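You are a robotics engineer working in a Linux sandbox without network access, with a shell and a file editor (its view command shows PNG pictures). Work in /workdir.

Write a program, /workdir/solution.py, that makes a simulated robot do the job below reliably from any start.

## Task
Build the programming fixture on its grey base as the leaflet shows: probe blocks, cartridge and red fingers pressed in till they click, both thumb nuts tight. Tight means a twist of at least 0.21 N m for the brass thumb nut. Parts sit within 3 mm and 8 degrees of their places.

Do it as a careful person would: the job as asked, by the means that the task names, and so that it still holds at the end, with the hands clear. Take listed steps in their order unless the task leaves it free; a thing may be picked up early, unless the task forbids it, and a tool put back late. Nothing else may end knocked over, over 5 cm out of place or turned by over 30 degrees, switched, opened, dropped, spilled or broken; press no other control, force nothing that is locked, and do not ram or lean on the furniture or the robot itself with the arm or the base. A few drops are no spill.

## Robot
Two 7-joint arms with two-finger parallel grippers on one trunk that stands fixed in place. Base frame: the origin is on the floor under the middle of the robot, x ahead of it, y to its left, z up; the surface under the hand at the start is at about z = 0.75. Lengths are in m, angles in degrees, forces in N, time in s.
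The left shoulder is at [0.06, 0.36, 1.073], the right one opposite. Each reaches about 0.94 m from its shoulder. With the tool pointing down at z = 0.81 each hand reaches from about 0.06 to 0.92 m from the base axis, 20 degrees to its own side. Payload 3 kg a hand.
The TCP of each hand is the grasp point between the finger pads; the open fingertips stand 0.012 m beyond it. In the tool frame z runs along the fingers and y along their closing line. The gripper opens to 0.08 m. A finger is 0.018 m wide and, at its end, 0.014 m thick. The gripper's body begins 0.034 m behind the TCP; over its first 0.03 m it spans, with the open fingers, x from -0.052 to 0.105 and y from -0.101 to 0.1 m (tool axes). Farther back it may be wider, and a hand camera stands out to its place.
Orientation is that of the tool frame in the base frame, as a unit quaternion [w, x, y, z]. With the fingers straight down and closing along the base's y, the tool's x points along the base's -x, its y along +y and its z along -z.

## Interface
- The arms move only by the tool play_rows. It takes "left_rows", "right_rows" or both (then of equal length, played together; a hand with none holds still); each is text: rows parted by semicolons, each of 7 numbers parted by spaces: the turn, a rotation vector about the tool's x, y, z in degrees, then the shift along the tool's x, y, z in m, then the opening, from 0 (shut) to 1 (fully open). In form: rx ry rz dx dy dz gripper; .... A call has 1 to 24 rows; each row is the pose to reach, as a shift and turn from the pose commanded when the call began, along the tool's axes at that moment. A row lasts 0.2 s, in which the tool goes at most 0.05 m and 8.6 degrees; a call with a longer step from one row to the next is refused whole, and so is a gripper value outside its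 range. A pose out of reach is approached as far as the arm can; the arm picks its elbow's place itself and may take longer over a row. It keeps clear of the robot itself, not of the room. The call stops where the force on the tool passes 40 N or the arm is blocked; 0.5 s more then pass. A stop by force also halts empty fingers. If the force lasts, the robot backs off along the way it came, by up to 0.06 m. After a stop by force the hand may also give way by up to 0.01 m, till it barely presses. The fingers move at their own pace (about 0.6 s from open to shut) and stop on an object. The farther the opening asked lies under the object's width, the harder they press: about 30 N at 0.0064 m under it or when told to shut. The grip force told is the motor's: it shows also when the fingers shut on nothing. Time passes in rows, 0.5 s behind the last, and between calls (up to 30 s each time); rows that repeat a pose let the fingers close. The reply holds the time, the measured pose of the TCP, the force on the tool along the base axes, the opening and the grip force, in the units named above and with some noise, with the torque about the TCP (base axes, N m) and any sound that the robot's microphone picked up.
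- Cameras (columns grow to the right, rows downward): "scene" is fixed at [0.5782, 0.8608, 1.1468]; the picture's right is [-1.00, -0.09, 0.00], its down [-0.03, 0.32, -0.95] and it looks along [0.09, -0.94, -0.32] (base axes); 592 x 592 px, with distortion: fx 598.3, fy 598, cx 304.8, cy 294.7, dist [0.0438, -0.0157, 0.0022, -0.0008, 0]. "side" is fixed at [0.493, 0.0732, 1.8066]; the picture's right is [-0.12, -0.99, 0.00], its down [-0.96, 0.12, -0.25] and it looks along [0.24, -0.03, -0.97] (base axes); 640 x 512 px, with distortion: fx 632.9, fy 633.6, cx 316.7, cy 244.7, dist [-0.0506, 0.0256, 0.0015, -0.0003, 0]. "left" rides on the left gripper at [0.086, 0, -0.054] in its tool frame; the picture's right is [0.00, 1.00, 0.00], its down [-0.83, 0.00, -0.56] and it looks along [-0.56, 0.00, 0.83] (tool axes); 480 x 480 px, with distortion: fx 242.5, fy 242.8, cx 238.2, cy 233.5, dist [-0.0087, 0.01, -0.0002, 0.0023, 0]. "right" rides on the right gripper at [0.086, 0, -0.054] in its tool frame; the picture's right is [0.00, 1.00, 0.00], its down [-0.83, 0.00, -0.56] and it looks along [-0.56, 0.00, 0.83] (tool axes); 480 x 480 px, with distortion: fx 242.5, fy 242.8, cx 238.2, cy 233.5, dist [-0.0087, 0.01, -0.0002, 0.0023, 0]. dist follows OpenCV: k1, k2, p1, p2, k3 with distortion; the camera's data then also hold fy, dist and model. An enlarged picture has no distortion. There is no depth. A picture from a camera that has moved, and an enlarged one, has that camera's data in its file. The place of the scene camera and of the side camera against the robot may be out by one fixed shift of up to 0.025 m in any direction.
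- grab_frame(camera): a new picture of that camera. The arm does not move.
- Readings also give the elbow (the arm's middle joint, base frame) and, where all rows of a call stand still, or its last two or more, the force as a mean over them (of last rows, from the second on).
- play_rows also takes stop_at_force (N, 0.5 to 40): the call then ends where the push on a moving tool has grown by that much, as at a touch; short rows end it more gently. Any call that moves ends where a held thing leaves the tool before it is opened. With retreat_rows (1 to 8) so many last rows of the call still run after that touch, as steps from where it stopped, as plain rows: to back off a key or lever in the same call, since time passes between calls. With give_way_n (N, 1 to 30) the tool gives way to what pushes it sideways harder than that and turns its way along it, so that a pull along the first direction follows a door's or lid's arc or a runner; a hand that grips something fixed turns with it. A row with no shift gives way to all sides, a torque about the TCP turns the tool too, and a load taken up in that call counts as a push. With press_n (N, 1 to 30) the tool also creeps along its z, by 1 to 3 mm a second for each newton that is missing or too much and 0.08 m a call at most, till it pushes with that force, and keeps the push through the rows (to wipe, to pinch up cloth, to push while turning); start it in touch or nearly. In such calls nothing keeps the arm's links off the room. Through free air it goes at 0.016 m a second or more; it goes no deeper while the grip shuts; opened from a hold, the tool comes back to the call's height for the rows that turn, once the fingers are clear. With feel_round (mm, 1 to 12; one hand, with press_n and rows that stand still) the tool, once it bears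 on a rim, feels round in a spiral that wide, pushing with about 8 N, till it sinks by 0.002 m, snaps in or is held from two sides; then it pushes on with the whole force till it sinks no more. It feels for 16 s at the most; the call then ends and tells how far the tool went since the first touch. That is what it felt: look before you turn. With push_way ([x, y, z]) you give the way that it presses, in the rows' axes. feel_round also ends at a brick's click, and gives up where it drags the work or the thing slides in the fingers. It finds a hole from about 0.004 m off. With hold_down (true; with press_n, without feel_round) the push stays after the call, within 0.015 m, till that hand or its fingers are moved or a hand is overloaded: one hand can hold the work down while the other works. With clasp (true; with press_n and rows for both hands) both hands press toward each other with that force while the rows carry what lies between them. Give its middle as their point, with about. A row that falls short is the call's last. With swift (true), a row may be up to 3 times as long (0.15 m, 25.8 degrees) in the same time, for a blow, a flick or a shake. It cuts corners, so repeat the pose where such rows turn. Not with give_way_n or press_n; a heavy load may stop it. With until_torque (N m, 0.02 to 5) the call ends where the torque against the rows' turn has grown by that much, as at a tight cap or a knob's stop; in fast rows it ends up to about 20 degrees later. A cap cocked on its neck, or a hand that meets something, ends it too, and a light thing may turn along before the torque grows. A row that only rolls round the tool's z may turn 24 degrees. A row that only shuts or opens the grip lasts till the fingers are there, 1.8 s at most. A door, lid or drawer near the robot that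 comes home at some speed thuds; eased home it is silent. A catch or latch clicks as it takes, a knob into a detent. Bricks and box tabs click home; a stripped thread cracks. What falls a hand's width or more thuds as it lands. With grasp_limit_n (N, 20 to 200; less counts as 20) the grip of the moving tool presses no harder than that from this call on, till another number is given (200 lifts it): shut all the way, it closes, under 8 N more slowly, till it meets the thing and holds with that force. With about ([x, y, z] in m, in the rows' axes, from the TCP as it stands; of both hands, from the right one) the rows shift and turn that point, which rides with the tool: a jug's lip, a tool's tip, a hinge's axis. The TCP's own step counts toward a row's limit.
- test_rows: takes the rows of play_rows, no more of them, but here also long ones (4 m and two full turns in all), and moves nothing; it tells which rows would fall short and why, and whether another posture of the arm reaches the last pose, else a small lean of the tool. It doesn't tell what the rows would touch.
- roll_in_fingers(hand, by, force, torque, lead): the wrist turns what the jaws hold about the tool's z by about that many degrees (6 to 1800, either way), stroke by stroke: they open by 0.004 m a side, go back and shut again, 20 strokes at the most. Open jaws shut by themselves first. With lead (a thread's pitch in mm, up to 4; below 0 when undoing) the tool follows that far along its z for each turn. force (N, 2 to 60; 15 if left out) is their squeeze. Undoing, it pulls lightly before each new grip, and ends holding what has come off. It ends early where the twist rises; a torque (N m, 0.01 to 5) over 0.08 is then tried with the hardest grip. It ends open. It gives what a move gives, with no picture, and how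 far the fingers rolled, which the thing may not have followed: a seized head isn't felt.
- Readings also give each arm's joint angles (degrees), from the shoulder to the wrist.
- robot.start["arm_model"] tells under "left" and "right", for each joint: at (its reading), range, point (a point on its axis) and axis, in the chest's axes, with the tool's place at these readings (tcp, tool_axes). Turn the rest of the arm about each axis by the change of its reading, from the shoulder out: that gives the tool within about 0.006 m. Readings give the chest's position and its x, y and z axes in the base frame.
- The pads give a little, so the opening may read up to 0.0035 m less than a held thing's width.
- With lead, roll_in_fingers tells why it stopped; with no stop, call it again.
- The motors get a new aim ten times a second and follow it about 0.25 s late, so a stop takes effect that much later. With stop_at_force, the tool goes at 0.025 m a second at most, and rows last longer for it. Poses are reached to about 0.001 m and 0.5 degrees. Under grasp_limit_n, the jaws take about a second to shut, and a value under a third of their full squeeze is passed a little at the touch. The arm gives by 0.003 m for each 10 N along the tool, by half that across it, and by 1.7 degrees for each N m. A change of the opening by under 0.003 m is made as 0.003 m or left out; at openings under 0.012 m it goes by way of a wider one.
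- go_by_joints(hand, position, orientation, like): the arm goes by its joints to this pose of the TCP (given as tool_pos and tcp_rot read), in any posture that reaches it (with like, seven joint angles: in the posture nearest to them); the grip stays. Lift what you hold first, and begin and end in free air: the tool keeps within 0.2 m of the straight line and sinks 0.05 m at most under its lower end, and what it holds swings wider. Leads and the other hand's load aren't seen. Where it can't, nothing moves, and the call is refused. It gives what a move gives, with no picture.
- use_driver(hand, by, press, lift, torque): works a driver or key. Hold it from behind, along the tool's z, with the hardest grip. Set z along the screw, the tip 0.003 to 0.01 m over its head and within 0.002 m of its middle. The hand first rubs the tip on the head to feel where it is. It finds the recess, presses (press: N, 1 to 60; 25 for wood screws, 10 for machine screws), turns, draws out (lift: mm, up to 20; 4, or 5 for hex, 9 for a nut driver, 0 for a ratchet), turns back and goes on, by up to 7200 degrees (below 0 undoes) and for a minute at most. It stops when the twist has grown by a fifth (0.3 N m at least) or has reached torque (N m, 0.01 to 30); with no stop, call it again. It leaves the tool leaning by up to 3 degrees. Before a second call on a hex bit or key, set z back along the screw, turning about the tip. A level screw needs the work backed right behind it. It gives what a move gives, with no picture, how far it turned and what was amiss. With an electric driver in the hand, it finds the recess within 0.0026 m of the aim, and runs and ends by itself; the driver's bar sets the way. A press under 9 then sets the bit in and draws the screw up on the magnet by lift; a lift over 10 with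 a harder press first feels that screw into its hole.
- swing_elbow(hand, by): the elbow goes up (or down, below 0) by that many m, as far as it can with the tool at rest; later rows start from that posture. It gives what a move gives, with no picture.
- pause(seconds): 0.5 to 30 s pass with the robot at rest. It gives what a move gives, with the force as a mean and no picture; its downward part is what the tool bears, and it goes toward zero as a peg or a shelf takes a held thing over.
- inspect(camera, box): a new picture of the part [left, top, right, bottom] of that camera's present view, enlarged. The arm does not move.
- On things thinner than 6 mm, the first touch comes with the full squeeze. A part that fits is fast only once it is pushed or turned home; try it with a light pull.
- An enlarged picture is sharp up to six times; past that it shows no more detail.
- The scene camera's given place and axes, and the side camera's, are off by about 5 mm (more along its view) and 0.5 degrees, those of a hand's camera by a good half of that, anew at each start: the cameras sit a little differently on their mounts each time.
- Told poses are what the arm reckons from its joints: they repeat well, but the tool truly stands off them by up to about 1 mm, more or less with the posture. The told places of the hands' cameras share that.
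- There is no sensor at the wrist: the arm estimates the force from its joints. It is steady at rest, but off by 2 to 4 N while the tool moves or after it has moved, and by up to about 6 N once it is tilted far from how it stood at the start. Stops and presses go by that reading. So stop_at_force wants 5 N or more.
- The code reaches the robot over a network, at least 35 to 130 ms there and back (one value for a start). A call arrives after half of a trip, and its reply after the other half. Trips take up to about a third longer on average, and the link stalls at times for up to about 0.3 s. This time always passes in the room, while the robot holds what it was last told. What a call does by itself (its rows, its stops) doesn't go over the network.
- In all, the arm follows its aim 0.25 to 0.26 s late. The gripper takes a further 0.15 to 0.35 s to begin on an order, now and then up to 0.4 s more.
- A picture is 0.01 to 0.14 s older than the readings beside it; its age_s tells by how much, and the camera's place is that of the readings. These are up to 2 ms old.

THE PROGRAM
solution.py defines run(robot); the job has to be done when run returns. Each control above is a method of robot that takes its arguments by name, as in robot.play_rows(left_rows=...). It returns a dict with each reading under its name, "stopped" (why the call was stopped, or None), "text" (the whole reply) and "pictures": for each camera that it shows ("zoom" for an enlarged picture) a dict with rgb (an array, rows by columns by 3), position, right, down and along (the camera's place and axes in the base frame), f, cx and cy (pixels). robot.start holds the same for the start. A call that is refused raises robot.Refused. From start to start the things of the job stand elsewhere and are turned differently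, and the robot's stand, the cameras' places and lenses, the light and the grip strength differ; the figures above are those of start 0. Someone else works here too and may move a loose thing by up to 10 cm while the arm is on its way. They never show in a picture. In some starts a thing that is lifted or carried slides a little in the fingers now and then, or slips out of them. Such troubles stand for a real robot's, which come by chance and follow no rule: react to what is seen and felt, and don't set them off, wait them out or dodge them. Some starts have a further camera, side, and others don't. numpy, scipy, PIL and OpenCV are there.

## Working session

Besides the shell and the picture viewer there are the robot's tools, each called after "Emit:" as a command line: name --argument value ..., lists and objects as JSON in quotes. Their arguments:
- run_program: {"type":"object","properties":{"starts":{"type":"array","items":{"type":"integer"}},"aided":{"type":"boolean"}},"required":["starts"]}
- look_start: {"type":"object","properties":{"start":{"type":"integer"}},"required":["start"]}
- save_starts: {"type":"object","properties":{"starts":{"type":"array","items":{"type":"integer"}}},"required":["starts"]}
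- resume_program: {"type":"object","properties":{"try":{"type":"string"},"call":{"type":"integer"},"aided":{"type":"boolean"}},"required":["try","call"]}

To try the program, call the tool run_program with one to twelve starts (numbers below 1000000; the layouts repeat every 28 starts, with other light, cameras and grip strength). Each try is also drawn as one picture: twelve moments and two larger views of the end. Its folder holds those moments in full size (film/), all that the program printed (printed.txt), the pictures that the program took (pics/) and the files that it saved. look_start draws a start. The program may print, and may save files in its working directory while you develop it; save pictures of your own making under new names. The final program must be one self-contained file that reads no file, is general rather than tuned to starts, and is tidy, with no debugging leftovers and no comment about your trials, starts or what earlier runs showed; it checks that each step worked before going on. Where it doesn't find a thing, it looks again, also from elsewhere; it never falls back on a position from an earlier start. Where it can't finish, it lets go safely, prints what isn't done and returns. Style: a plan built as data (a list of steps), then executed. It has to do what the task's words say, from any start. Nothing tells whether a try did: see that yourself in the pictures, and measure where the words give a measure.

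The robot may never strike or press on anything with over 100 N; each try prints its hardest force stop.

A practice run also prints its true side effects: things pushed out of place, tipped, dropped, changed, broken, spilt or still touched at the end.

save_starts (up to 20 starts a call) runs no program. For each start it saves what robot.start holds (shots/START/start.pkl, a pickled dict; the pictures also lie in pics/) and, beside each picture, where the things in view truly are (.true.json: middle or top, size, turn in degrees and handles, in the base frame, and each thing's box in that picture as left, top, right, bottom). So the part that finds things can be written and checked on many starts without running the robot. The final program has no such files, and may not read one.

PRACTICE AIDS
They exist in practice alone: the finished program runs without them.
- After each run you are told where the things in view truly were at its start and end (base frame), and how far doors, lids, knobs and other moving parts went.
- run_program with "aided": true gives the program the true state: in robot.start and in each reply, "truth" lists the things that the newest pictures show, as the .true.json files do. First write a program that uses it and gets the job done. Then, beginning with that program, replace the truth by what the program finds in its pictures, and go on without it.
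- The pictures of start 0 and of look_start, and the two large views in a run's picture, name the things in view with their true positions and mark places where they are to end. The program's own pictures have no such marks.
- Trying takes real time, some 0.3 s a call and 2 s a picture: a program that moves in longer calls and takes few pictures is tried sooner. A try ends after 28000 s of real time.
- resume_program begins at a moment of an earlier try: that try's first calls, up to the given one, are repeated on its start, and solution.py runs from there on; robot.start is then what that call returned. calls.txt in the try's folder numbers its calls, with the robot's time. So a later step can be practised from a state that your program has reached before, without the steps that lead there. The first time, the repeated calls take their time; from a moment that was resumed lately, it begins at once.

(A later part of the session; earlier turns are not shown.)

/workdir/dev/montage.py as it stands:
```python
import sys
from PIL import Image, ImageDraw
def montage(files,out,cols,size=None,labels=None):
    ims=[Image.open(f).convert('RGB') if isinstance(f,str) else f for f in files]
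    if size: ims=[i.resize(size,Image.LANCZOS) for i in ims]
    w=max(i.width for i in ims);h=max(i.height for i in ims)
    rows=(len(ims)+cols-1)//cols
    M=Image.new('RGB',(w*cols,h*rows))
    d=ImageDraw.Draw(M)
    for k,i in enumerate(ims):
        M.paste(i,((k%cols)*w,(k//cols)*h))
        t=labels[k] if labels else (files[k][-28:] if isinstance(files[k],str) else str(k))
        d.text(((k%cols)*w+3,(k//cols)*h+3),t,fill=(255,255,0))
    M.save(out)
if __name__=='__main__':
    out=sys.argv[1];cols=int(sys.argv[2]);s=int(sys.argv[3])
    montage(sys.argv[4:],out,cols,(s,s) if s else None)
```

```bash
cd /workdir; cat src/d_arm.py src/f_grips.py
```

```text
# ---------------------------------------------------------------- an arm

FULL_OPENING = 0.08
TOLD_MOUNT = pose((0.0862, 0, -0.054), turn(y=-34.23) @ turn(z=90))
HAND = [
    Solid([(a * x, b * y, z) for x, y, z in ((19, 93, -34), (22, 101, -42), (30, 102, -100))
           for a in (-1, 1) for b in (-1, 1)]),
    box((-52, -26), (-18, 18), (-85, -43)),
    Solid([(x, y, z) for x, z in ((75, -60), (96, -45), (112, -68), (91, -83)) for y in (-15, 15)]),
    Solid([(x, y, z) for x, z in ((28, -86), (80, -64), (86, -76), (33, -98)) for y in (-8, 8)]),
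    box((-48, 48), (-48, 48), (-210, -100)),
]
HAND_CORNERS = np.vstack([solid.corners for solid in HAND])


@functools.cache
def fingers_at(opening):
    solids = []
    for side in (-1, 1):
        inner = side * opening / MM / 2
        solids.append(box((-9, 9), (inner, inner + side * 14), (-6, 12)))
        solids.append(Solid([(a * x, inner + side * y, z) for a in (-1, 1) for x, y, z in (
            (9, 8, -6), (9, 15, -6), (11, 27, -24), (11, 27, -34), (11, 12, -34))]))
    return solids


def camera_axes(picture):
    return Rotation.from_matrix(np.c_[picture["right"], picture["down"], picture["along"]]).as_matrix()


def displacement(hinges, angles):
    """How a chain's end moves when it turns about its hinges, each a point and an axis."""
    return functools.reduce(np.matmul, [turned_about(point, turn(*axis * angle))
                                        for (point, axis), angle in zip(hinges, angles)], np.eye(4))


class Arm:
    def __init__(self, robot, side):
        self.robot, self.side = robot, side
        self.outward = 1 if side == "left" else -1
        start = robot.start
        chest = pose(start["chest position"], np.transpose(start["chest axes"]))
        self.shoulder = apply(chest, (0.06, 0.36 * self.outward, 0))
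        model = start["arm_model"][side]
        self.hinges = list(zip(apply(chest, model["point"]), np.array(model["axis"]) @ chest[:3, :3].T))
        self.first_joints = np.array(model["at"])
        self.joint_errors = np.zeros(7)
        self.anchor = np.eye(4)         # makes this arm agree with the other on where the base is
        self.mount = TOLD_MOUNT
        self.load = self.held = None    # the thing in the fingers, and its pose in the tool frame
        self.clicked = False
        self.read(start)
        self.grip = min(self.opening / FULL_OPENING, 1.0)

    def corrected(self, told, joints, errors):
        """Where the tool truly is if the joints' readings have these errors."""
        angles = joints - self.first_joints
        return displacement(self.hinges, angles + errors) @ inverse(displacement(self.hinges, angles)) @ told

    def locate(self, position, axes):
        self.told = pose(position, axes)
        self.tool = self.anchor @ self.corrected(self.told, self.joints, self.joint_errors)

    def read(self, reply):
        self.joints = np.array(reply[f"{self.side}_joint angles"])
        w, *vector = reply[f"{self.side}_tcp_rot"]
        self.locate(reply[f"{self.side}_tool_pos"], Rotation.from_quat([*vector, w]).as_matrix())
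        self.opening = reply[f"{self.side}_opening"]
        self.force = np.array(reply[f"{self.side}_force"])
        for sound in re.findall(r"\b(snap|click|pop)\b", reply["text"]):
            self.clicked = sound != "pop"
        return reply

    def wait(self):
        self.read(self.robot.pause(seconds=0.5))

    def bearing(self, position):
        return np.degrees(np.arctan2(*(position - self.shoulder)[1::-1]))

    def split(self, tool):
        """A tool pose's swing from upright, and its yaw within the wrist's range."""
        axis = np.cross(-UP, tool[:3, 2])
        swing = axis * np.degrees(np.arctan2(norm(axis), -tool[2, 2])) / max(norm(axis), 1e-9)
        centre = self.bearing(tool[:3, 3]) - 40 * self.outward
        return swing, centre + wrap(yaw_of(turn(*swing).T @ tool[:3, :3]) - centre)

    def slack(self, tool):
        """How much farther the arm could stretch at a pose; below 0 where it cannot take it."""
        along = tool[:3, 2]
        span = tool[:3, 3] - 0.207 * along - self.shoulder
        across = span - (span @ along) * along
        twist = np.degrees(np.arctan2(-across @ tool[:3, 1], -across @ tool[:3, 0]))
        if abs(wrap(twist + 40 * self.outward)) > 145:
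            return -1.0
        return 0.7194 - np.hypot(norm(across) - 0.088, span @ along)

    def play(self, rows, **options):
        text = ";".join(" ".join(f"{value:.5f}" for value in (*rotvec(row[:3, :3]), *row[:3, 3], self.grip))
                        for row in rows)
        return self.read(self.robot.play_rows(**{f"{self.side}_rows": text}, **options))

    def glide(self, goal, stride=0.035, **options):
        """Goes straight to a pose. Returns why it stopped early, if it did."""
        origin = self.tool
        (swing0, yaw0), (swing1, yaw1) = self.split(origin), self.split(goal)
        start, end = np.r_[origin[:3, 3], swing0, yaw0], np.r_[goal[:3, 3], swing1, yaw1]
        count = int(max(norm(end[:3] - start[:3]) / stride, (abs(yaw1 - yaw0) + norm(swing1 - swing0)) / 8)) + 1
        path = [pose(way[:3], turn(*way[3:6]) @ tool_axes(way[6])) for way in np.linspace(start, end, count + 1)]
        for first in range(1, count + 1, 20):
            back = inverse(path[first - 1])
            stopped = self.play([back @ frame for frame in path[first:first + 20]], **options)["stopped"]
            if stopped:
                return stopped
        return None

    def move(self, goal, stride=0.035, **options):
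        stopped = self.glide(goal, stride, **options)
        if stopped or norm((goal - self.tool)[:3, 3]) > 0.012:
            raise Trouble(f"the {self.side} arm stopped: {stopped or 'out of reach'}")

    @property
    def wound_up(self):
        """Whether the shoulder has swung far round, as it may when the hand passes close to the trunk."""
        return abs(self.joints[0]) > 85

    def unwind(self, position):
        self.read(self.robot.go_by_joints(hand=self.side, position=position.tolist(), orientation=[0, 0, 1, 0],
                                          like=[10 * self.outward, 20, 0, 100, 0, 60, 0]))

    def settle(self, goal, points=((0, 0, 0),), tolerance=0.3 * MM):
        """Nudges the tool, against the joints' friction, till points that ride with it are in place."""
        for attempt in range(10):
            errors = apply(goal, points) - apply(self.tool, points)
            twist = rotvec(goal[:3, :3] @ self.tool[:3, :3].T)
            if norm(errors * [1, 1, 0.5]).max() < tolerance * (1 + attempt / 8) and norm(twist) < 0.6:
                return
            gain = 0.9 if norm(errors).max() > 1.5 * MM else 0.55
            if len(points) == 1 and norm(twist) < 0.45:
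                twist = np.zeros(3)
            swing = turned_about(apply(self.tool, points).mean(axis=0), turn(*gain * twist))
            if self.glide(pose(gain * errors.mean(axis=0)) @ swing @ self.tool, stop_at_force=12):
                return

    def set_opening(self, opening, **options):
        self.grip = min(opening / FULL_OPENING, 1.0)
        return self.play([np.eye(4)] * 3, **options)

    def view(self, picture):
        self.locate(self.told[:3, 3], camera_axes(picture) @ TOLD_MOUNT[:3, :3].T)
        return View(picture, self.tool @ self.mount, [(self.tool, fingers_at(self.opening) + HAND[:1], 0.4 * MM)])

    def look(self):
        return self.view(self.robot.grab_frame(camera=self.side)["pictures"][self.side])

    def look_at(self, points, margin):
        """An enlarged view of the points, with a margin round them."""
        lens = View(self.robot.start["pictures"][self.side], self.tool @ self.mount)
        pixels = lens.project(np.reshape(points, (-1, 3))).clip(0, lens.size)
        low, high = pixels.min(axis=0), pixels.max(axis=0)
        half = (high - low).max() / 2 + margin * lens.scale(np.reshape(points, (-1, 3)).mean(axis=0))
        half = int(np.clip(half, 40, lens.size.min() / 2 - 4))
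        u, v = ((low + high) / 2).clip(half, lens.size - half).astype(int).tolist()
        reply = self.robot.inspect(camera=self.side, box=[u - half, v - half, u + half, v + half])
        return self.view(reply["pictures"]["zoom"])


# ---------------------------------------------------------------- choosing grips

SPARE = 7 * MM    # how much wider than a part the fingers open


@dataclass
class Transfer:
    """One arm's way to take a thing and set it down elsewhere."""
    cost: float
    arm: Arm
    grasp: np.ndarray    # the tool's pose in the thing's frame
    width: float
    goal: np.ndarray     # the thing's pose at the end


def clearance(tool, opening, cloud, table):
    """The least distance from the hand to the points, the table and the leaflet behind the work."""
    fingertips = min(apply(tool, solid.corners)[:, 2].min() for solid in fingers_at(opening))
    if fingertips < table - MM:
        return 0.0
    local = apply(inverse(tool), cloud)
    beside = local[(cloud[:, 2] > fingertips - 0.8 * MM) & (norm(local) < 0.07)]
    corners = apply(tool, HAND_CORNERS)
    above = local[cloud[:, 2] > corners[:, 2].min() - 0.012]
    behind = max(tool[0, 3] + 0.04, 0.85) - (corners[:, 0] - 0.6 * (corners[:, 2] - table)).max()
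    gaps = [solid.distance(beside) + 2 * MM for solid in fingers_at(opening)]
    gaps += [solid.distance(above) for solid in HAND]
    return np.concatenate([*gaps, [behind, corners[:, 2].min() - table]]).min()


def reachable(arm, tool, cloud, table):
    return arm.slack(tool) > 2 * MM and clearance(tool, arm.opening + SPARE, cloud, table) > 1.5 * MM


def pose_cost(arm, tool, width, cloud, table):
    """How awkward a tool pose is; infinite where it is out of reach or hits something."""
    slack = arm.slack(tool)
    if slack < 6 * MM:
        return np.inf
    gap = clearance(tool, width + SPARE, cloud, table)
    if gap < 1.6 * MM:
        return np.inf
    twist = arm.split(tool)[1] - arm.bearing(tool[:3, 3])
    sight = apply(tool, np.linspace(TOLD_MOUNT[:3, 3], (0.03, 0, -0.01), 12))
    blocked = norm(cloud[cloud[:, 2] > sight[-1, 2] - 0.012, None] - sight).min(initial=1) < 0.012
    cramped = (max(10 - gap / MM, 0) / 3) ** 2 + 40 * (gap < 3 * MM)
    return (max(25 - slack / MM, 0) / 9) ** 2 + cramped + (twist / 90) ** 2 + 2 * blocked


def grasp_pose(yaw, lean, offset, fingertips):
    """The tool's pose in an upright part's frame, with the pads' lower halves on its axis."""
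    axes = tool_axes(yaw, lean)
    position = turn(z=yaw) @ (offset * MM, 0, 0) - 7 * MM * axes[:, 2]
    position[2] = MM * (fingertips - 12 * axes[2, 2] + 8 * abs(axes[2, 0]))
    return pose(position, axes)


def sides_of(kind):
    """The yaws in a part's frame from which it can be taken, grouped by its width between the fingers."""
    if kind.period:
        return [([90 * index + yaw for yaw in (0, 180)], width * MM) for index, width in enumerate(kind.widths)]
    return [(range(0, 360, 10), kind.widths[0] * MM)]


def near(cloud, point, kind):
    return cloud[norm(cloud[:, :2] - point[:2]) < 0.14 + max(kind.offsets) * MM]


def best_transfer(arm, kind, start, goal, cloud, table, upright=False, height=0.0):
    """The least awkward transfer between two poses, let go at a height over the second."""
    clouds = [near(cloud, frame[:3, 3], kind) for frame in (start, goal)]
    best = Transfer(np.inf, arm, None, 0.0, goal)
    depths = (kind.fingertips, max(kind.fingertips + 3, 1))
    for lean in [0] if upright else sorted(range(-32, 33, 4), key=abs):
        for (yaws, width), offset, fingertips in itertools.product(sides_of(kind), kind.offsets, depths):
            cost = (lean / 16) ** 2 + (offset / 40) ** 2 + 12 * (fingertips > kind.fingertips)
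            if cost > best.cost:
                continue
            grasps = [grasp_pose(yaw, lean, offset, fingertips) for yaw in yaws]
            taking = [pose_cost(arm, start @ grasp, width, clouds[0], table) for grasp in grasps]
            if cost + min(taking) > best.cost:
                continue
            setting = [pose_cost(arm, raised(goal @ grasp, height), width, clouds[1], table) for grasp in grasps]
            cost += min(taking) + min(setting)
            if cost < best.cost:
                grasp = grasps[np.argmin(taking)]
                best = Transfer(cost, arm, grasp, width, goal @ grasps[np.argmin(setting)] @ inverse(grasp))
    return best


def tumbled_grasps(thing):
    """Ways to take a fallen thing: their cost, the grasp, the width, and how the thing is set down.

    A thing that is only carried to a better place may be taken askew, off centre or shallow.
    """
    kind, up, corners = thing.kind, thing.frame[2, :3], thing.kind.shape.corners
    centre = kind.shape.solids[0].corners.mean(axis=0)
    yaws = range(0, 360, 180 // len(kind.widths)) if kind.period else np.degrees(np.arctan2(up[1], up[0])) + (0, 180)
    makeshifts = list(itertools.product(range(-90, 91, 15), (0, -6, 6), (0, 0.25, 0.42, 0.52)))
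    for quarters, yaw, lean in itertools.product((0, 1, -1, 2), yaws, range(-48, 49, 6)):
        square = tool_axes(yaw, lean + 90 * quarters)
        attitude = tool_axes(180 * (quarters < 0), lean) @ square.T
        for skew, offset, shallow in makeshifts if quarters and up @ attitude[2] > 0.85 else [(0, 0, 0)]:
            axes = turn(*skew * up) @ square
            if up @ axes[:, 2] > -0.63 or abs(up @ axes[:, 1]) > 0.45:
                continue
            pad = centre + offset * MM * np.cross(up, axes[:, 1])
            for way, margin in ((up, 0.9 * MM + shallow * np.ptp(corners @ up)),
                                (attitude[2], (0.9 if quarters else 1.4 + kind.shank / 2) * MM)):
                lowest = pad @ way - 9 * MM * abs(way @ axes[:, ::2]).sum()
                pad = pad + way * max((corners @ way).min() + margin - lowest, 0)
            if (offset or shallow) and abs((centre + 1.5 * MM * up - pad) @ axes).max() > 9 * MM:
                continue
            cost = 30 * abs(quarters) + (lean / 30) ** 2 + abs(skew) / 8 + abs(offset) / 2 + 40 * shallow
            yield cost, pose(pad - 3 * MM * axes[:, 2], axes), np.ptp(corners @ axes[:, 1]), attitude


def best_righting(arms, thing, holes, ledges, spots, cloud, table):
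    """The least awkward transfer that stands a fallen thing up, or else lays it ready for that.

    The hand turns a thing by a quarter from leaning back to leaning forward. Leaning forward
    dips its camera under the thing's foot, which is why that end of the turn is on a ledge.
    """
    kind, yaws = thing.kind, range(0, 360, 20)

    def readiest(places, lean):
        return min(itertools.product(places, yaws), key=lambda option: pose_cost(
            arms[0], pose(option[0] + 0.016 * UP, tool_axes(option[1], lean)),
            max(kind.widths) * MM, near(cloud, option[0], kind), table))

    standing = list(itertools.product(holes if kind.shank else ledges + spots[:6], yaws))
    lying = [readiest(spots, -48)] + ([readiest(ledges, 42)] if tilt_of(thing.frame) > 135 else [])
    best = Transfer(np.inf, arms[0], None, 0.0, thing.frame)
    around, grasps = near(cloud, thing.middle, kind), sorted(tumbled_grasps(thing), key=lambda option: option[0])
    for (cost, grasp, width, attitude), arm in itertools.product(grasps, arms):
        if cost < best.cost:
            cost += pose_cost(arm, thing.frame @ grasp, width, around, table)
        upright = tilt_of(attitude) < 1
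        for place, yaw in (standing if upright else lying) if cost < best.cost else []:
            goal = kind.resting(turn(z=yaw) @ attitude, place)
            tool = raised(goal @ grasp, kind.shank / 2 * MM * upright)
            total = cost + pose_cost(arm, tool, width, near(cloud, place, kind), table)
            if total < best.cost:
                best = Transfer(total, arm, grasp, width, goal)
    return best
```

```bash
cd /workdir; sed -n 1,260p src/g_job.py
```

```text
# ---------------------------------------------------------------- the job

LOOKOUTS = (("right", 0.68, -0.16, 1.0, 0, -5), ("left", 0.70, 0.32, 1.0, 0, -8), ("right", 0.60, -0.28, 0.96, 0, 5),
            ("left", 0.60, 0.10, 1.0, 0, 0), ("right", 0.72, -0.30, 0.96, 50, 0), ("left", 0.72, 0.38, 0.96, -50, 0))
STANCES = ((0, 70, 18, 0.13), (0, 20, 18, 0.13), (0, -30, 18, 0.13), (0, -80, 18, 0.13), (0, -130, 18, 0.13),
           (0, -50, 14, 0.2), (0, 0, 33, 0.17), (0, 0, 12, 0.11), (60, -70, 30, 0.16), (-60, 0, 30, 0.14),
           (-60, -90, 30, 0.16), (0, -90, 45, 0.2), (0, -120, 30, 0.12), (0, -30, 12, 0.11))
NUDGES = [np.zeros(3)] + [turn(z=137.5 * k) @ ((0.35 + 0.08 * k) * MM, 0, 0) for k in range(1, 13)]
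FIXED = (0.02,) * 6
ON_POSTS = (0.003, 0.003, 1, 1, 1, 0.003)
ROCKING = (5, 0.01, 0.5, 1, 1, 0.5)
IN_GRIP = (0.5, 5, 0.5, 2, 0.5, 2)
PATIENCE = 24    # what the attempts at one step may cost in all
TORQUE = 0.3
PITCH = 1.25 * MM


class Job:
    def __init__(self, robot):
        self.robot = robot
        self.arms = {side: Arm(robot, side) for side in ("right", "left")}
        self.scene = Scene()
        self.busy = None
        self.spent = dict.fromkeys(PLAN, 0)
        self.holes = []    # the parts taken from the rack, as they stood there

    # ---- moving about

    def park(self, arm):
        aside = arm.shoulder + (0.6, 0.17 * arm.outward, -0.07)
        if arm.wound_up:
            self.travel(arm, pose(aside + (-0.1, -0.03, 0.04), tool_axes(0)))
            arm.unwind(aside)
        self.travel(arm, pose(aside, tool_axes(0)))

    def withdraw(self):
        for arm in self.arms.values():
            self.park(arm)

    def use(self, arm):
        """Gives an arm the table to itself."""
        if self.busy not in (None, arm):
            self.park(self.busy)
        self.busy = arm
        if arm.wound_up:
            self.park(arm)
        return arm

    def travel(self, arm, goal):
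        """Goes to a pose by a level way that passes over everything."""
        start = arm.tool
        if norm((goal - start)[:2, 3]) < 4 * MM and norm(rotvec(goal[:3, :3].T @ start[:3, :3])) < 4:
            return arm.move(goal, 0.015)
        cloud = self.scene.cloud(arm.load)
        line = np.linspace(start[:2, 3], goal[:2, 3], 20)
        aside = norm(cloud[:, None, :2] - line).min(axis=1)
        hanging = [(fingers_at(FULL_OPENING)[0].corners, 0.06), (HAND_CORNERS, 0.13)]
        if arm.load:
            corners = apply(arm.held, arm.load.kind.shape.corners)
            hanging.append((corners, norm(corners).max() + 0.015))
        level = max(cloud[aside < radius, 2].max(initial=self.scene.table) - (corners @ end[2, :3]).min() + 0.012
                    for corners, radius in hanging for end in (start, goal))
        if start[2, 3] < level - 3 * MM:
            arm.move(raised(start, level - start[2, 3]), 0.02)
        arm.move(raised(goal, max(level - goal[2, 3], 0)))
        if goal[2, 3] < level:
            arm.move(goal, 0.015)

    # ---- looking

    def overlooks(self, point, kind):
        """Arms and poses from which to look down at a thing at a point from several sides."""
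        point, cloud, stands = np.array((*point[:2], self.scene.table + 0.03)), self.scene.cloud(), []
        arm = min(self.arms.values(), key=lambda arm: norm(arm.shoulder - point) - 0.06 * (arm is self.busy))
        for roll in (0, 100, -70):
            for lean in range(0, 50, 5):
                axes = tool_axes(arm.bearing(point), lean)
                tool = pose(point - (0.12 if kind.small else 0.24) * axes[:, 2], axes @ turn(z=roll * arm.outward))
                if arm.slack(tool) > 0.012 and clearance(tool, FULL_OPENING, cloud, self.scene.table) > 0.01:
                    stands.append((arm, tool))
                    break
        return stands

    def take_stand(self, arm, tool, opening=FULL_OPENING):
        arm.grip = opening / FULL_OPENING
        self.travel(self.use(arm), tool)
        if arm.wound_up:
            self.travel(self.use(arm), tool)
        arm.wait()
        return arm

    def search(self, kinds):
        """Looks for what is missing: round where a thing was last seen, then all over the table."""
        scene = self.scene
        stands = [(self.arms[side], pose((x, y, z), tool_axes(yaw, lean))) for side, x, y, z, yaw, lean in LOOKOUTS]
        if scene.last_seen is not None and scene.missing(kinds):
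            stands = self.overlooks(scene.last_seen, kinds[0]) + stands
        for stand in stands:
            if not scene.missing(kinds):
                return
            for thing in scene.survey(self.take_stand(*stand), kinds):
                eye, others = thing.doubt.camera[:3, 3], self.overlooks(thing.middle, thing.kind)
                if others and scene.missing([thing.kind]):
                    other = max(others, key=lambda other: norm(apply(other[1], TOLD_MOUNT[:3, 3]) - eye))
                    scene.verify(self.take_stand(*other), thing)

    def calibrate(self, arm):
        """Finds the errors of the arm's camera and joints, and the base, from all round its contacts."""
        contacts = apply(self.scene.all(BASE)[0].frame, np.vstack([CONTACTS, CONTACTS * (1, -1, 1)]))
        sightings = []
        for side, roll, lean, distance in STANCES:
            point = contacts.mean(axis=0)
            axes = tool_axes(arm.bearing(point) - side * arm.outward, lean)
            arm.move(pose(point - distance * axes[:, 2], axes @ turn(z=-roll * arm.outward)))
            arm.wait()
            view = arm.look_at(contacts, 0.013)
            pixels = contact_pixels(view, contacts[0, 2])
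            if pixels is not None:
                sightings.append(Sighting(view, pixels, arm.told, arm.joints))
                contacts = view.on_plane(pixels, contacts[0])
        solution = sightings and solve_arm(arm, sightings, self.scene.table)
        if not solution:
            raise Trouble("the base's contacts are not to be seen clearly")
        arm.mount, arm.joint_errors, base = solution
        return base

    def prepare(self):
        self.withdraw()
        self.search([BASE])
        if self.scene.missing([BASE]):
            raise Trouble("the grey base is not to be found")
        frames = [self.calibrate(self.use(arm)) for arm in self.arms.values()]
        for arm, frame in zip(self.arms.values(), frames):
            arm.anchor = frames[0] @ inverse(frame)
            arm.wait()
        self.scene.all(BASE)[0].frame, self.scene.table = frames[0], frames[0][2, 3]
        self.search(KINDS)

    def seat(self, step):
        return self.scene.all(step.onto)[0].frame @ pose(np.array(step.place) * MM)

    def check_load(self, arm):
        """Makes sure that the part is still in the fingers, and notes where it has slid to."""
        thing, shape = arm.load, arm.load.kind.shape
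        thing.frame = arm.tool @ arm.held
        if arm.opening < min(thing.kind.widths) * MM - 5 * MM:
            arm.load = None
            self.scene.forget(thing)
            raise Trouble(f"the {thing.kind.name} slipped out of the fingers")
        view = self.scene.look_at(arm, thing, 10 * MM)
        _, unmoved = fit([view], shape, thing.frame, FIXED, reaches=(3,))
        fits = [fit([view], shape, thing.frame, IN_GRIP, pivot=arm.tool, reaches=(14, 9, 6, 4, 3))]
        if fits[0][1] < 0.85:
            guesses = [arm.tool @ pose(axes=turn(y=pitch)) @ arm.held for pitch in range(-45, 46, 3)]
            guess = match(view, shape, guesses, 8 * MM, np.cross(arm.tool[:3, 1], UP))
            fits.append(fit([view], shape, guess, IN_GRIP, pivot=arm.tool, reaches=(14, 9, 6, 4, 3)))
        frame, share = max(fits, key=lambda result: result[1])
        if share > max(unmoved + 0.15, 0.5) or not thing.kind.period and share > max(unmoved - 0.02, 0.9):
            thing.frame, arm.held = frame, inverse(arm.tool) @ frame

    # ---- taking and setting down

    def pick(self, thing, transfer):
        arm, kind = transfer.arm, thing.kind
        fingertips = apply(thing.frame @ transfer.grasp, fingers_at(0)[0].corners)[:, 2].min()
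        over = apply(thing.frame, kind.shape.corners)[:, 2].max() - fingertips
        self.take_stand(arm, raised(thing.frame @ transfer.grasp, over + 0.035), transfer.width + SPARE)
        views = []
        for height in (over + 4 * MM, 1 * MM, 0):
            arm.wait()
            views = self.scene.measure(arm, thing, 5 * MM if not views else 2 * MM, views)
            if not views:
                self.scene.forget(thing)
                raise Trouble(f"the {kind.name} is no longer where it was")
            tool = thing.frame @ transfer.grasp
            if height and arm.glide(raised(tool, height), 5 * MM, stop_at_force=9) and (arm.tool - tool)[2, 3] > 3 * MM:
                tips = [(0, side * (arm.opening / 2 + 7 * MM), 11 * MM) for side in (-1, 1)]
                self.scene.bumps.append(apply(arm.tool, tips))
                self.scene.forget(thing)
                raise Trouble(f"the fingers met something on their way to the {kind.name}")
        arm.settle(thing.frame @ transfer.grasp, tolerance=0.45 * MM)
        if any(rack.covers(thing.middle) for rack in self.scene.all(RACK)) and tilt_of(thing.frame) < 1:
            self.holes.append(Thing(kind, thing.frame))
        arm.set_opening(0)
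        least = transfer.width if tilt_of(thing.frame) < 40 else min(kind.widths) * MM
        if not least - 4 * MM < arm.opening < transfer.width + 2 * MM:
            arm.set_opening(arm.opening + SPARE)
            self.scene.forget(thing)
            raise Trouble(f"the fingers missed the {kind.name}")
        self.scene.measure(arm, thing, MM)
        arm.load, arm.held = thing, inverse(arm.tool) @ thing.frame
        stopped = arm.glide(raised(arm.tool, (kind.shank + 8) * MM), 4 * MM, stop_at_force=20)
        self.check_load(arm)
        if stopped:
            self.release(arm, thing.frame)
            raise Trouble(f"the {kind.name} is stuck")

    def hover(self, arm, goal, height):
        """Carries the part to a height over its goal."""
        self.travel(arm, raised(goal, height) @ inverse(arm.held))
        arm.wait()
        self.check_load(arm)

    def lower(self, arm, goal, rims, end, nudges):
        """Lowers the part past each rim to a height (mm) over its goal, and tells whether it got there."""
        half = arm.load.kind.shape.size[0] / 2 if arm.load.kind.period else 0
        ends = np.unique([(-half, 0, 0), (half, 0, 0)], axis=0)
        stages = MM * np.array([*np.add(rims, 2.5), end - 0.5])
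        for top, bottom in zip(stages, stages[1:]):
            for nudge in nudges:
                aim = pose(nudge + top * UP) @ goal @ inverse(arm.held)
                if not reachable(arm, raised(aim, bottom - top), self.scene.cloud(arm.load), self.scene.table):
                    raise Trouble(f"the {arm.load.kind.name} has turned too far in the fingers")
                arm.settle(aim, apply(arm.held, ends), 0.2 * MM + half / 600)
                arm.glide(raised(arm.tool, aim[2, 3] - arm.tool[2, 3] + bottom - top), 1.2 * MM, stop_at_force=7)
                self.check_load(arm)
                height = (apply(arm.load.frame, ends) - apply(goal, ends))[:, 2].max()
                print("   height", round(height / MM, 1), "of", round(bottom / MM, 1), "nudge", nudge / MM, "off", (arm.load.frame - goal)[:2, 3] / MM)
                if height < bottom + 2.2 * MM:
                    break
                arm.move(raised(arm.tool, 2 * MM))
            else:
                return False
        return True

    def release(self, arm, frame):
        arm.set_opening(arm.opening + SPARE)
        arm.load.frame, arm.load = frame, None
        arm.move(raised(arm.tool, 0.045), 0.01)
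        arm.wait()

    def set_down(self, arm, goal):
        shank = arm.load.kind.shank * (tilt_of(goal) < 10)
        self.hover(arm, goal, (shank + 13) * MM)
        self.lower(arm, goal, (shank + 1,), shank / 2, NUDGES if shank else NUDGES[:2])
        thing = arm.load
        self.release(arm, goal)
        if tilt_of(goal) > 10:
            self.scene.forget(thing)

    # ---- fitting

    def aim(self, arm, step, goal):
        """The step's place as the arm sees it from close by, with the part turned as in the goal."""
        if step.onto is not BASE:
            holder = self.scene.all(step.onto)[0]
            self.travel(arm, raised(goal, (step.rims[0] + 50) * MM) @ inverse(arm.held))
            arm.wait()
            view = self.scene.look_at(arm, holder, 0.06, goal[:3, 3] + step.rims[0] * MM * UP)
            guess = match(view, holder.kind.shape, [holder.frame], 2 * MM)
            frame, share = fit([view], holder.kind.shape, guess, ON_POSTS, reaches=(14, 9, 6, 4, 3))
            if share < 0.5:
                self.scene.forget(holder)
                raise Trouble(f"the {holder.kind.name} is not in its place")
            holder.frame = frame
        seat = self.seat(step)
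        spin = yaw_of(goal) - yaw_of(seat)
        return seat @ pose(axes=turn(z=spin - wrap(spin, step.kind.period) if step.kind.period else spin))

    def enter(self, arm, step, goal):
```

```bash
cd /workdir; sed -n 261,500p src/g_job.py
```

```text
        self.hover(arm, goal, (step.rims[0] + 12) * MM)
        if not self.lower(arm, goal, step.rims, step.end, NUDGES):
            raise Trouble(f"the {arm.load.kind.name} does not go down into its place")

    def lies_level(self, arm, plate):
        """Whether the plate, which rocks on its sleeves, is not being pushed down on one side."""
        view = self.scene.look_at(arm, plate, 6 * MM)
        guesses = [plate.frame @ turned_about(np.array([0, -9 * MM * np.sign(angle), 0]), turn(x=angle))
                   for angle in (0, -4, 4, -9, 9)]
        fits = [fit([view], plate.kind.shape, guess, ROCKING, pivot=plate.frame) for guess in guesses]
        print("   tilt", round(tilt_of(max(fits, key=lambda result: result[1])[0]), 2))
        if tilt_of(max(fits, key=lambda result: result[1])[0]) > 1.5:
            return False
        plate.frame, _ = fit([view], plate.kind.shape, plate.frame, ON_POSTS)
        return True

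    def find_hole(self, arm, step, goal):
        """Enters a pin anew till its tip no longer bears on the plate."""
        for nudge in NUDGES:
            if self.lies_level(arm, self.scene.all(step.onto)[0]):
                return
            arm.move(raised(arm.tool, 10 * MM), MM)
            self.enter(arm, step, pose(nudge) @ self.aim(arm, step, goal))
        raise Trouble(f"the {arm.load.kind.name} does not find its hole")

    def ease_in(self, arm, step, goal):
        """Lowers a pin till its head all but touches the plate; straight down, so as not to shake the other pins."""
        self.find_hole(arm, step, goal)
        plate, hole, tip = self.scene.all(step.onto)[0], self.seat(step)[:3, 3], (arm.tool @ arm.held)[:3, 3]
        sight = tip - apply(arm.tool, arm.mount[:3, 3])
        tip += sight * ((hole - tip)[:2] @ sight[:2]) / (sight[:2] @ sight[:2])
        print("   along sight", (tip - (arm.tool @ arm.held)[:3, 3]) / MM, "off", (tip - hole) / MM)
        seated = arm.tool[2, 3] - (tip - hole)[2]
        for _ in range(16):
            gap = arm.tool[2, 3] - seated
            if gap < 1.15 * MM or arm.glide(raised(arm.tool, -max(gap - 2 * MM, 0.4 * MM)), 1.2 * MM, stop_at_force=7):
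                break
        for _ in range(5):
            arm.wait()
            print("   ends", np.r_[((arm.tool @ arm.held)[:3, 3] - hole)[:2], arm.tool[2, 3] - seated] / MM)
            if self.lies_level(arm, plate):
                return
            arm.move(raised(arm.tool, 0.6 * MM))

    def press(self, arm):
        """Presses the part in till it clicks, and eases off. The push leans inward, since the arm gives outward."""
        for force in (27, 30, 30):
            way = turn(z=arm.bearing(arm.tool[:3, 3])) @ (-0.27, 0, -0.96)
            for push in (force, 5):
                arm.play([np.eye(4)] * 10, press_n=push, push_way=(way @ arm.tool[:3, :3]).tolist())
            if arm.clicked:
                return
            arm.set_opening(arm.opening + SPARE)
            arm.set_opening(0)
        raise Trouble(f"the {arm.load.kind.name} does not click in")

    def screw(self, arm, goal):
        """Runs the nut down its post, stroke by stroke, till three short strokes have met the full twist."""
        opening, lowest = arm.opening + SPARE + 2 * MM, goal[2, 3] + arm.held[2, 3]
        height, stops = arm.tool[2, 3], 0
        for _ in range(24):
            arm.set_opening(opening)
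            start = pose((*goal[:2, 3], height), tool_axes(arm.bearing(goal[:3, 3]) - 40 * arm.outward + 120))
            arm.move(start)
            arm.settle(start, tolerance=0.5 * MM)
            arm.set_opening(0)
            angle = 60 if stops else 240
            sink = min(PITCH * angle / 360, height - lowest)
            rows = [pose((0, 0, share * sink), turn(z=share * angle)) for share in np.linspace(0, 1, 13)[1:]]
            stopped = arm.play(rows, until_torque=TORQUE if stops else TORQUE + 0.1)["stopped"]
            height -= sink
            stops += "torque" in str(stopped) and height < lowest + MM
            if stops > 3:
                return True
        return False

    def sits(self, arm, thing):
        """Whether a part is seen where it should be."""
        shape, view = thing.kind.shape, self.scene.look_at(arm, thing, 6 * MM)
        frame, share = fit([view], shape, match(view, shape, [thing.frame], 2 * MM), (0.1, 0.1, 1, 1, 1, 0.3))
        print("   sits", round(share, 2), round(apart(shape, frame, thing.frame) / MM, 2))
        return share > 0.45 and apart(shape, frame, thing.frame) < 2.6 * MM

    def confirm(self, arm, step, thing):
        """Looks whether the part sits in its place; if not, notes where it hangs or that it is lost."""
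        if self.sits(arm, thing) or step.finish == "press" and arm.clicked:
            return
        goal, shape = thing.frame, thing.kind.shape
        heights = np.arange(0, step.rims[0] + 2, 2) * MM
        view = self.scene.look_at(arm, thing, 6 * MM, apply(goal, shape.corners) + heights[[0, -1], None, None] * UP)
        guess = match(view, shape, [raised(goal, height) for height in heights], 2 * MM)
        thing.frame, share = fit([view], shape, guess, (3, 3, 1, 1, 1, 3), reaches=(14, 9, 6, 4, 3))
        if share < 0.5:
            self.scene.forget(thing)
        raise Trouble(f"the {thing.kind.name} does not sit in its place")

    def review_pins(self):
        """Looks from above whether the pins are still in: a jolt of the plate can throw them out."""
        pins, arm = [pin for pin in self.scene.all(PIN) if pin.step], self.busy
        if pins:
            position = self.scene.all(BASE)[0].frame[:3, 3] + (0, 0.05 * arm.outward, 0.17)
            self.take_stand(arm, pose(position, tool_axes(-90 * arm.outward)))
        for pin in pins:
            if not self.sits(arm, pin):
                print(f"a {pin.kind.name} has left its hole")
                self.scene.forget(pin)

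    def insert(self, arm, step, goal):
        thing, arm.clicked = arm.load, False
        goal = self.aim(arm, step, goal)
        self.enter(arm, step, goal)
        if step.finish == "press":
            self.press(arm)
        if step.finish == "ease":
            self.ease_in(arm, step, goal)
        tight = step.finish != "screw" or self.screw(arm, goal)
        self.release(arm, goal)
        self.confirm(arm, step, thing)
        if step.finish == "press" and not arm.clicked:
            raise Trouble(f"the {thing.kind.name} has popped out again")
        if not tight:
            raise Trouble(f"the {thing.kind.name} does not get tight")
        thing.step = step

    def free_spots(self, cloud, ys, height=0.0):
        """Points in rows along the base's front, the one with the most room round it first."""
        base = self.scene.all(BASE)[0].frame
        spots = apply(base, [(x, y, height) for x in np.arange(-0.06, 0.09 if height else 0.3, 0.02) for y in ys])
        above = cloud[cloud[:, 2] > spots[0, 2] + 2 * MM]
        return sorted(spots, key=lambda spot: norm(spot - base[:3, 3]) / 20 - min(norm((above - spot)[:, :2]).min(), 0.06))

    def ways(self, step, thing):
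        """The series of transfers that would bring a part to its place, by way of the table if need be."""
        kind, cloud, table = step.kind, self.scene.cloud(thing), self.scene.table
        last = functools.partial(best_transfer, kind=kind, goal=self.seat(step), cloud=cloud, table=table,
                                 upright=step.finish == "screw", height=step.end * MM * (step.finish == "slide"))
        ways = [[last(arm, start=thing.frame)] for arm in self.arms.values()]
        if kind.small and not kind.shank:
            spot = pose(self.free_spots(cloud, (-0.13, -0.15, -0.17))[0], self.seat(step)[:3, :3])
            ways += [[best_transfer(giver, kind, thing.frame, spot, cloud, table), last(taker, start=spot)]
                     for giver, taker in itertools.product(self.arms.values(), repeat=2)]
        return ways

    def righting(self, thing):
        """The next transfer toward standing a fallen part up: in the rack or on the base's front edge."""
        cloud = self.scene.cloud(thing)
        holes = [hole.frame[:3, 3] for hole in self.holes if hole.kind is thing.kind and self.scene.possible(hole)]
        ledges, spots = self.free_spots(cloud, (-0.055,), 0.03)[:3], self.free_spots(cloud, (-0.17, -0.2))
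        return best_righting(list(self.arms.values()), thing, holes, ledges, spots, cloud, self.scene.table)

    def route(self, step, loose):
        """The loose part that suits a step best, its next transfer, and whether that ends in its place."""
        base, options = self.scene.all(BASE)[0], []
        for thing in loose:
            ways = self.ways(step, thing) if tilt_of(thing.frame) < 40 else []
            found = [(sum(transfer.cost + 3 for transfer in way), way[0], len(way) == 1) for way in ways]
            if not any(np.isfinite(cost) for cost, _, _ in found):
                transfer = self.righting(thing)
                found = [(transfer.cost + 10, transfer, False)]
            options += [(cost - 200 * base.covers(thing.middle), thing, *rest) for cost, *rest in found]
        cost, *choice = min(options, key=lambda option: option[0])
        if np.isinf(cost):
            self.scene.forget(choice[0])
            raise DeadEnd(f"no hand can bring the {step.kind.name} to its place")
        return choice

    def put_back(self, arm, origin):
        """Returns a part that is still in the fingers to where it was taken from."""
        try:
            arm.set_opening(0)
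            self.check_load(arm)
            self.set_down(arm, origin)
        except Trouble as trouble:
            print(trouble)
            if arm.load:
                arm.glide(raised(arm.tool, -0.12), 3 * MM, stop_at_force=7)
                self.scene.forget(arm.load)
                self.release(arm, origin)

    def advance(self, step):
        """Finds a part for a step and brings it one transfer nearer to its place."""
        self.search([step.kind])
        loose = [thing for thing in self.scene.all(step.kind) if not thing.step]
        if not loose:
            raise DeadEnd(f"no {step.kind.name} is to be found")
        for thing in loose:
            if step.finish not in ("press", "screw") and norm((thing.frame - self.seat(step))[:3, 3]) < 2 * MM:
                thing.step = step
                return
        thing, transfer, final = self.route(step, loose)
        origin = thing.frame
        try:
            self.pick(thing, transfer)
            if final:
                self.insert(transfer.arm, step, transfer.goal)
            else:
                self.set_down(transfer.arm, transfer.goal)
        finally:
            if transfer.arm.load:
                self.put_back(transfer.arm, origin)

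    def undone(self):
        return [step for step in PLAN if not any(thing.step is step for thing in self.scene.things)]

    def pending(self):
        return [step for step in self.undone() if self.spent[step] < PATIENCE]

    def carry_out(self, step):
        """Works at a step till it is done, has failed too often or must wait for an earlier one."""
        self.scene.bumps = []
        while self.pending()[:1] == [step]:
            try:
                self.advance(step)
                self.spent[step] += 1
            except (Trouble, self.robot.Refused) as trouble:
                print(trouble)
                self.spent[step] += getattr(trouble, "cost", Trouble.cost)

    def build(self):
        """Takes the plan's steps in order, and goes back to one that has come undone."""
        while self.pending():
            step = self.pending()[0]
            self.carry_out(step)
            if step in self.undone() and step.finish in ("slide", "seat"):
                raise Trouble(f"the rest cannot be built without the {step.kind.name}")
            if step.kind in (PIN, BLACK_SLEEVE) and not self.scene.missing([PLATE]):
                self.review_pins()
        self.review_pins()


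def run(robot):
    job = Job(robot)
    for stages in ((job.prepare, job.build), (job.withdraw,)):
        try:
            for stage in stages:
                stage()
        except (Trouble, robot.Refused) as trouble:
            print(trouble)
    for step in job.undone():
        print(f"not done: {step.kind.name} at {step.place} mm on the {step.onto.name}")
```

```bash
cd /workdir; cat dev/ed.py; cat dev/t_find.py; cat dev/v_find.py; cat dev/build.py
```

```text
def sub(path,*pairs):
    path='/workdir/'+path; s=open(path).read()
    for a,b in zip(pairs[::2],pairs[1::2]):
        assert s.count(a)==1,(path,a,s.count(a)); s=s.replace(a,b)
    open(path,'w').write(s)
def between(path,start,end,new):
    path='/workdir/'+path; s=open(path).read(); assert s.count(start)==1,(start,s.count(start)); i=s.index(start); j=s.index(end,i) if end else len(s)
    open(path,'w').write(s[:i]+new+s[j:])
"""benchmark of Scene.identify on logged search views. t_find.py make | run"""
import sys,os; sys.path.insert(0,'/workdir/dev')
os.environ['OMP_NUM_THREADS']='1'; os.environ['OPENBLAS_NUM_THREADS']='1'
from rl import *
import core; from core import *
from multiprocessing import Pool
cv2.setNumThreads(1)
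K={k.name:k for k in KINDS}
if sys.argv[1]=='make':
    cases=[]; rng=np.random.default_rng(0)
    for r in sorted(glob.glob('/workdir/runs/04[034]_*')):
        R=Run(os.path.basename(r)); calls={}
        for f in R.fits:
            if f['who']=='identify' and f['call']>135 and K[f['name']].small: calls.setdefault(f['call'],[]).append(f)
        pos={};neg=[]
        for c,fs in calls.items():
            if c not in R.files: continue
            f=fs[0]; k=K[f['name']]; p=json.load(open(R.files[c][:-4]+'.json')); p['rgb']=np.zeros((4,4,3)); p.setdefault('f',p.get('fx'))
            v=View(p,R.views[c]['camera']); n=Image.open(R.files[c]).size[0]; fl=f['guess'][2,3]+k.shank*MM
            pt=v.on_plane(np.array([n/2,n/2]),(f['guess'][2,3]+k.shape.middle[2])*UP)[0]; half=n/2/v.scale(pt); pt[2]=fl
            rad=0.032 if half>0.044 else 0.008+k.shape.size.max()/10
            known=[apply(T,k.shape.middle) for nm,T in R.views[c]['things'] if nm==k.name]
            lost=[t for t in f['truth'] if all(norm(m-t['centre'])>0.008 for m in known)]
            hit=[t for t in lost if abs(v.project(np.array(t['centre']))-n/2).max()<rad*v.scale(pt)*0.95]
            b=max(fs,key=lambda f:f['q']); old=(b['q'],apply(b['T'],k.shape.middle))
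            case=(os.path.basename(r),c,k.name,pt,rad,[t['centre'] for t in lost],bool(hit),old)
            if hit: pos.setdefault(tuple(np.round(hit[0]['centre'],2)),[]).append(case)
            else: neg.append(case)
        for v in pos.values(): cases+=v[:5]
        cases+=[neg[i] for i in rng.permutation(len(neg))[:12]]
    pickle.dump(cases,open('/workdir/dev/find.pkl','wb')); print(len(cases),sum(c[6] for c in cases)); sys.exit()
cases=pickle.load(open('/workdir/dev/find.pkl','rb')); _R={}
def one(case):
    r,c,name,pt,rad,lost,hit,old=case
    if r not in _R: _R.clear(); _R[r]=Run(r)
    R=_R[r]; k=K[name]; S=Scene(); S.things=[Thing(K[n],T) for n,T in R.views[c]['things']]; S.table=S.all(BASE)[0].frame[2,3]; S.last_seen=pt
    class A: load=None; look_at=staticmethod(lambda *a: R.view(c))
    t=Thing(k,pose(pt-k.shank*MM*UP,turn(z=-90))); q=S.identify(A,t,pt,rad)
    return q*S.possible(t),t.middle
def report(res):
    good=np.array([bool(c[5]) and norm(np.array(c[5])-m).min()<0.022 for c,(q,m) in zip(cases,res)]); q=np.array([x[0] for x in res]); hit=np.array([c[6] for c in cases])
    for th in (0.5,0.6,0.7,0.8): print(th,'found',(good&hit&(q>th)).sum(),'of',hit.sum(),'false',(~good&(q>th)).sum(),'of',len(q))
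    obj={}
    for c,g,x in zip(cases,good,q):
        if c[6]: 
            p=min(c[5],key=lambda p:norm(p-c[3])); obj.setdefault((c[0][1:3]+'_'+c[0][-2:],c[2][:5],tuple(int(round(v*100)) for v in p)),[]).append(x*g)
    print('objects',len(obj),'missed',[(*k,len(v),round(max(v),2).item()) for k,v in obj.items() if max(v)<0.55])
if sys.argv[1]=='old': report([c[7] for c in cases])
else:
    with Pool(2) as P: res=P.map(one,cases,25)
    pickle.dump(res,open('/workdir/dev/find_res.pkl','wb')); report(res)
import sys; sys.path.insert(0,'/workdir/dev')
from rl import *
from core import *
from montage import montage
cases=pickle.load(open('dev/find.pkl','rb')); res=pickle.load(open('dev/find_res.pkl','rb'))
rng=np.random.default_rng(int(sys.argv[2])); sel=[];seen=set()
for i in rng.permutation(len(cases)):
    c=cases[i]; q,m=res[i]; good=bool(c[5]) and norm(np.array(c[5])-m).min()<0.022
    bad=(c[6] and not(good and q>0.55)) if sys.argv[1]=='miss' else (not good and q>0.55)
    key=(c[0],tuple(np.round(min(c[5],key=lambda p:norm(p-c[3])) if sys.argv[1]=='miss' and c[5] else m,2)))
    if bad and key not in seen: seen.add(key); sel.append(i)
ims=[];lab=[];RR={}
for i in sorted(sel[:18]):
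    c=cases[i]; q,m=res[i]; R=RR.get(c[0]) or Run(c[0]); RR={c[0]:R}; v=R.view(c[1]); im=R.rgb(c[1]).copy()
    cv2.circle(im,tuple(v.project(m).astype(int).tolist()),9,(255,0,255),3)
    for p in c[5]: cv2.circle(im,tuple(v.project(np.array(p)).astype(int).tolist()),70,(0,255,0),2)
    ims.append(Image.fromarray(im)); lab.append(f"{i} {c[0][1:3]}_{c[0][-2:]} {c[2][:5]} {q:.2f} r{c[4]*1e3:.0f}")
montage(ims,'/workdir/dev/m.png',6,(260,260),lab)
import sys,glob,pickle
s=''.join(open(f).read() for f in sorted(glob.glob('/workdir/src/*.py')))
open('/workdir/dev/core.py','w').write(s)
if len(sys.argv)>1:
    d=open('/workdir/dev/debug.py').read()
    if len(sys.argv)>3:
        st=pickle.load(open(f'/workdir/runs/{sys.argv[2]}/log.pkl','rb'))['states'][int(sys.argv[3])]
        d=d.replace('_RESUME = None',f"_RESUME = (({sys.argv[3]},{sys.argv[4] if len(sys.argv)>4 else 99}), {st!r})");print('resume at call',st['call'])
    s+=d
    if sys.argv[1].endswith('.py'): s+=open(sys.argv[1]).read()
open('/workdir/solution.py','w').write(s);compile(s,'s','exec')
```

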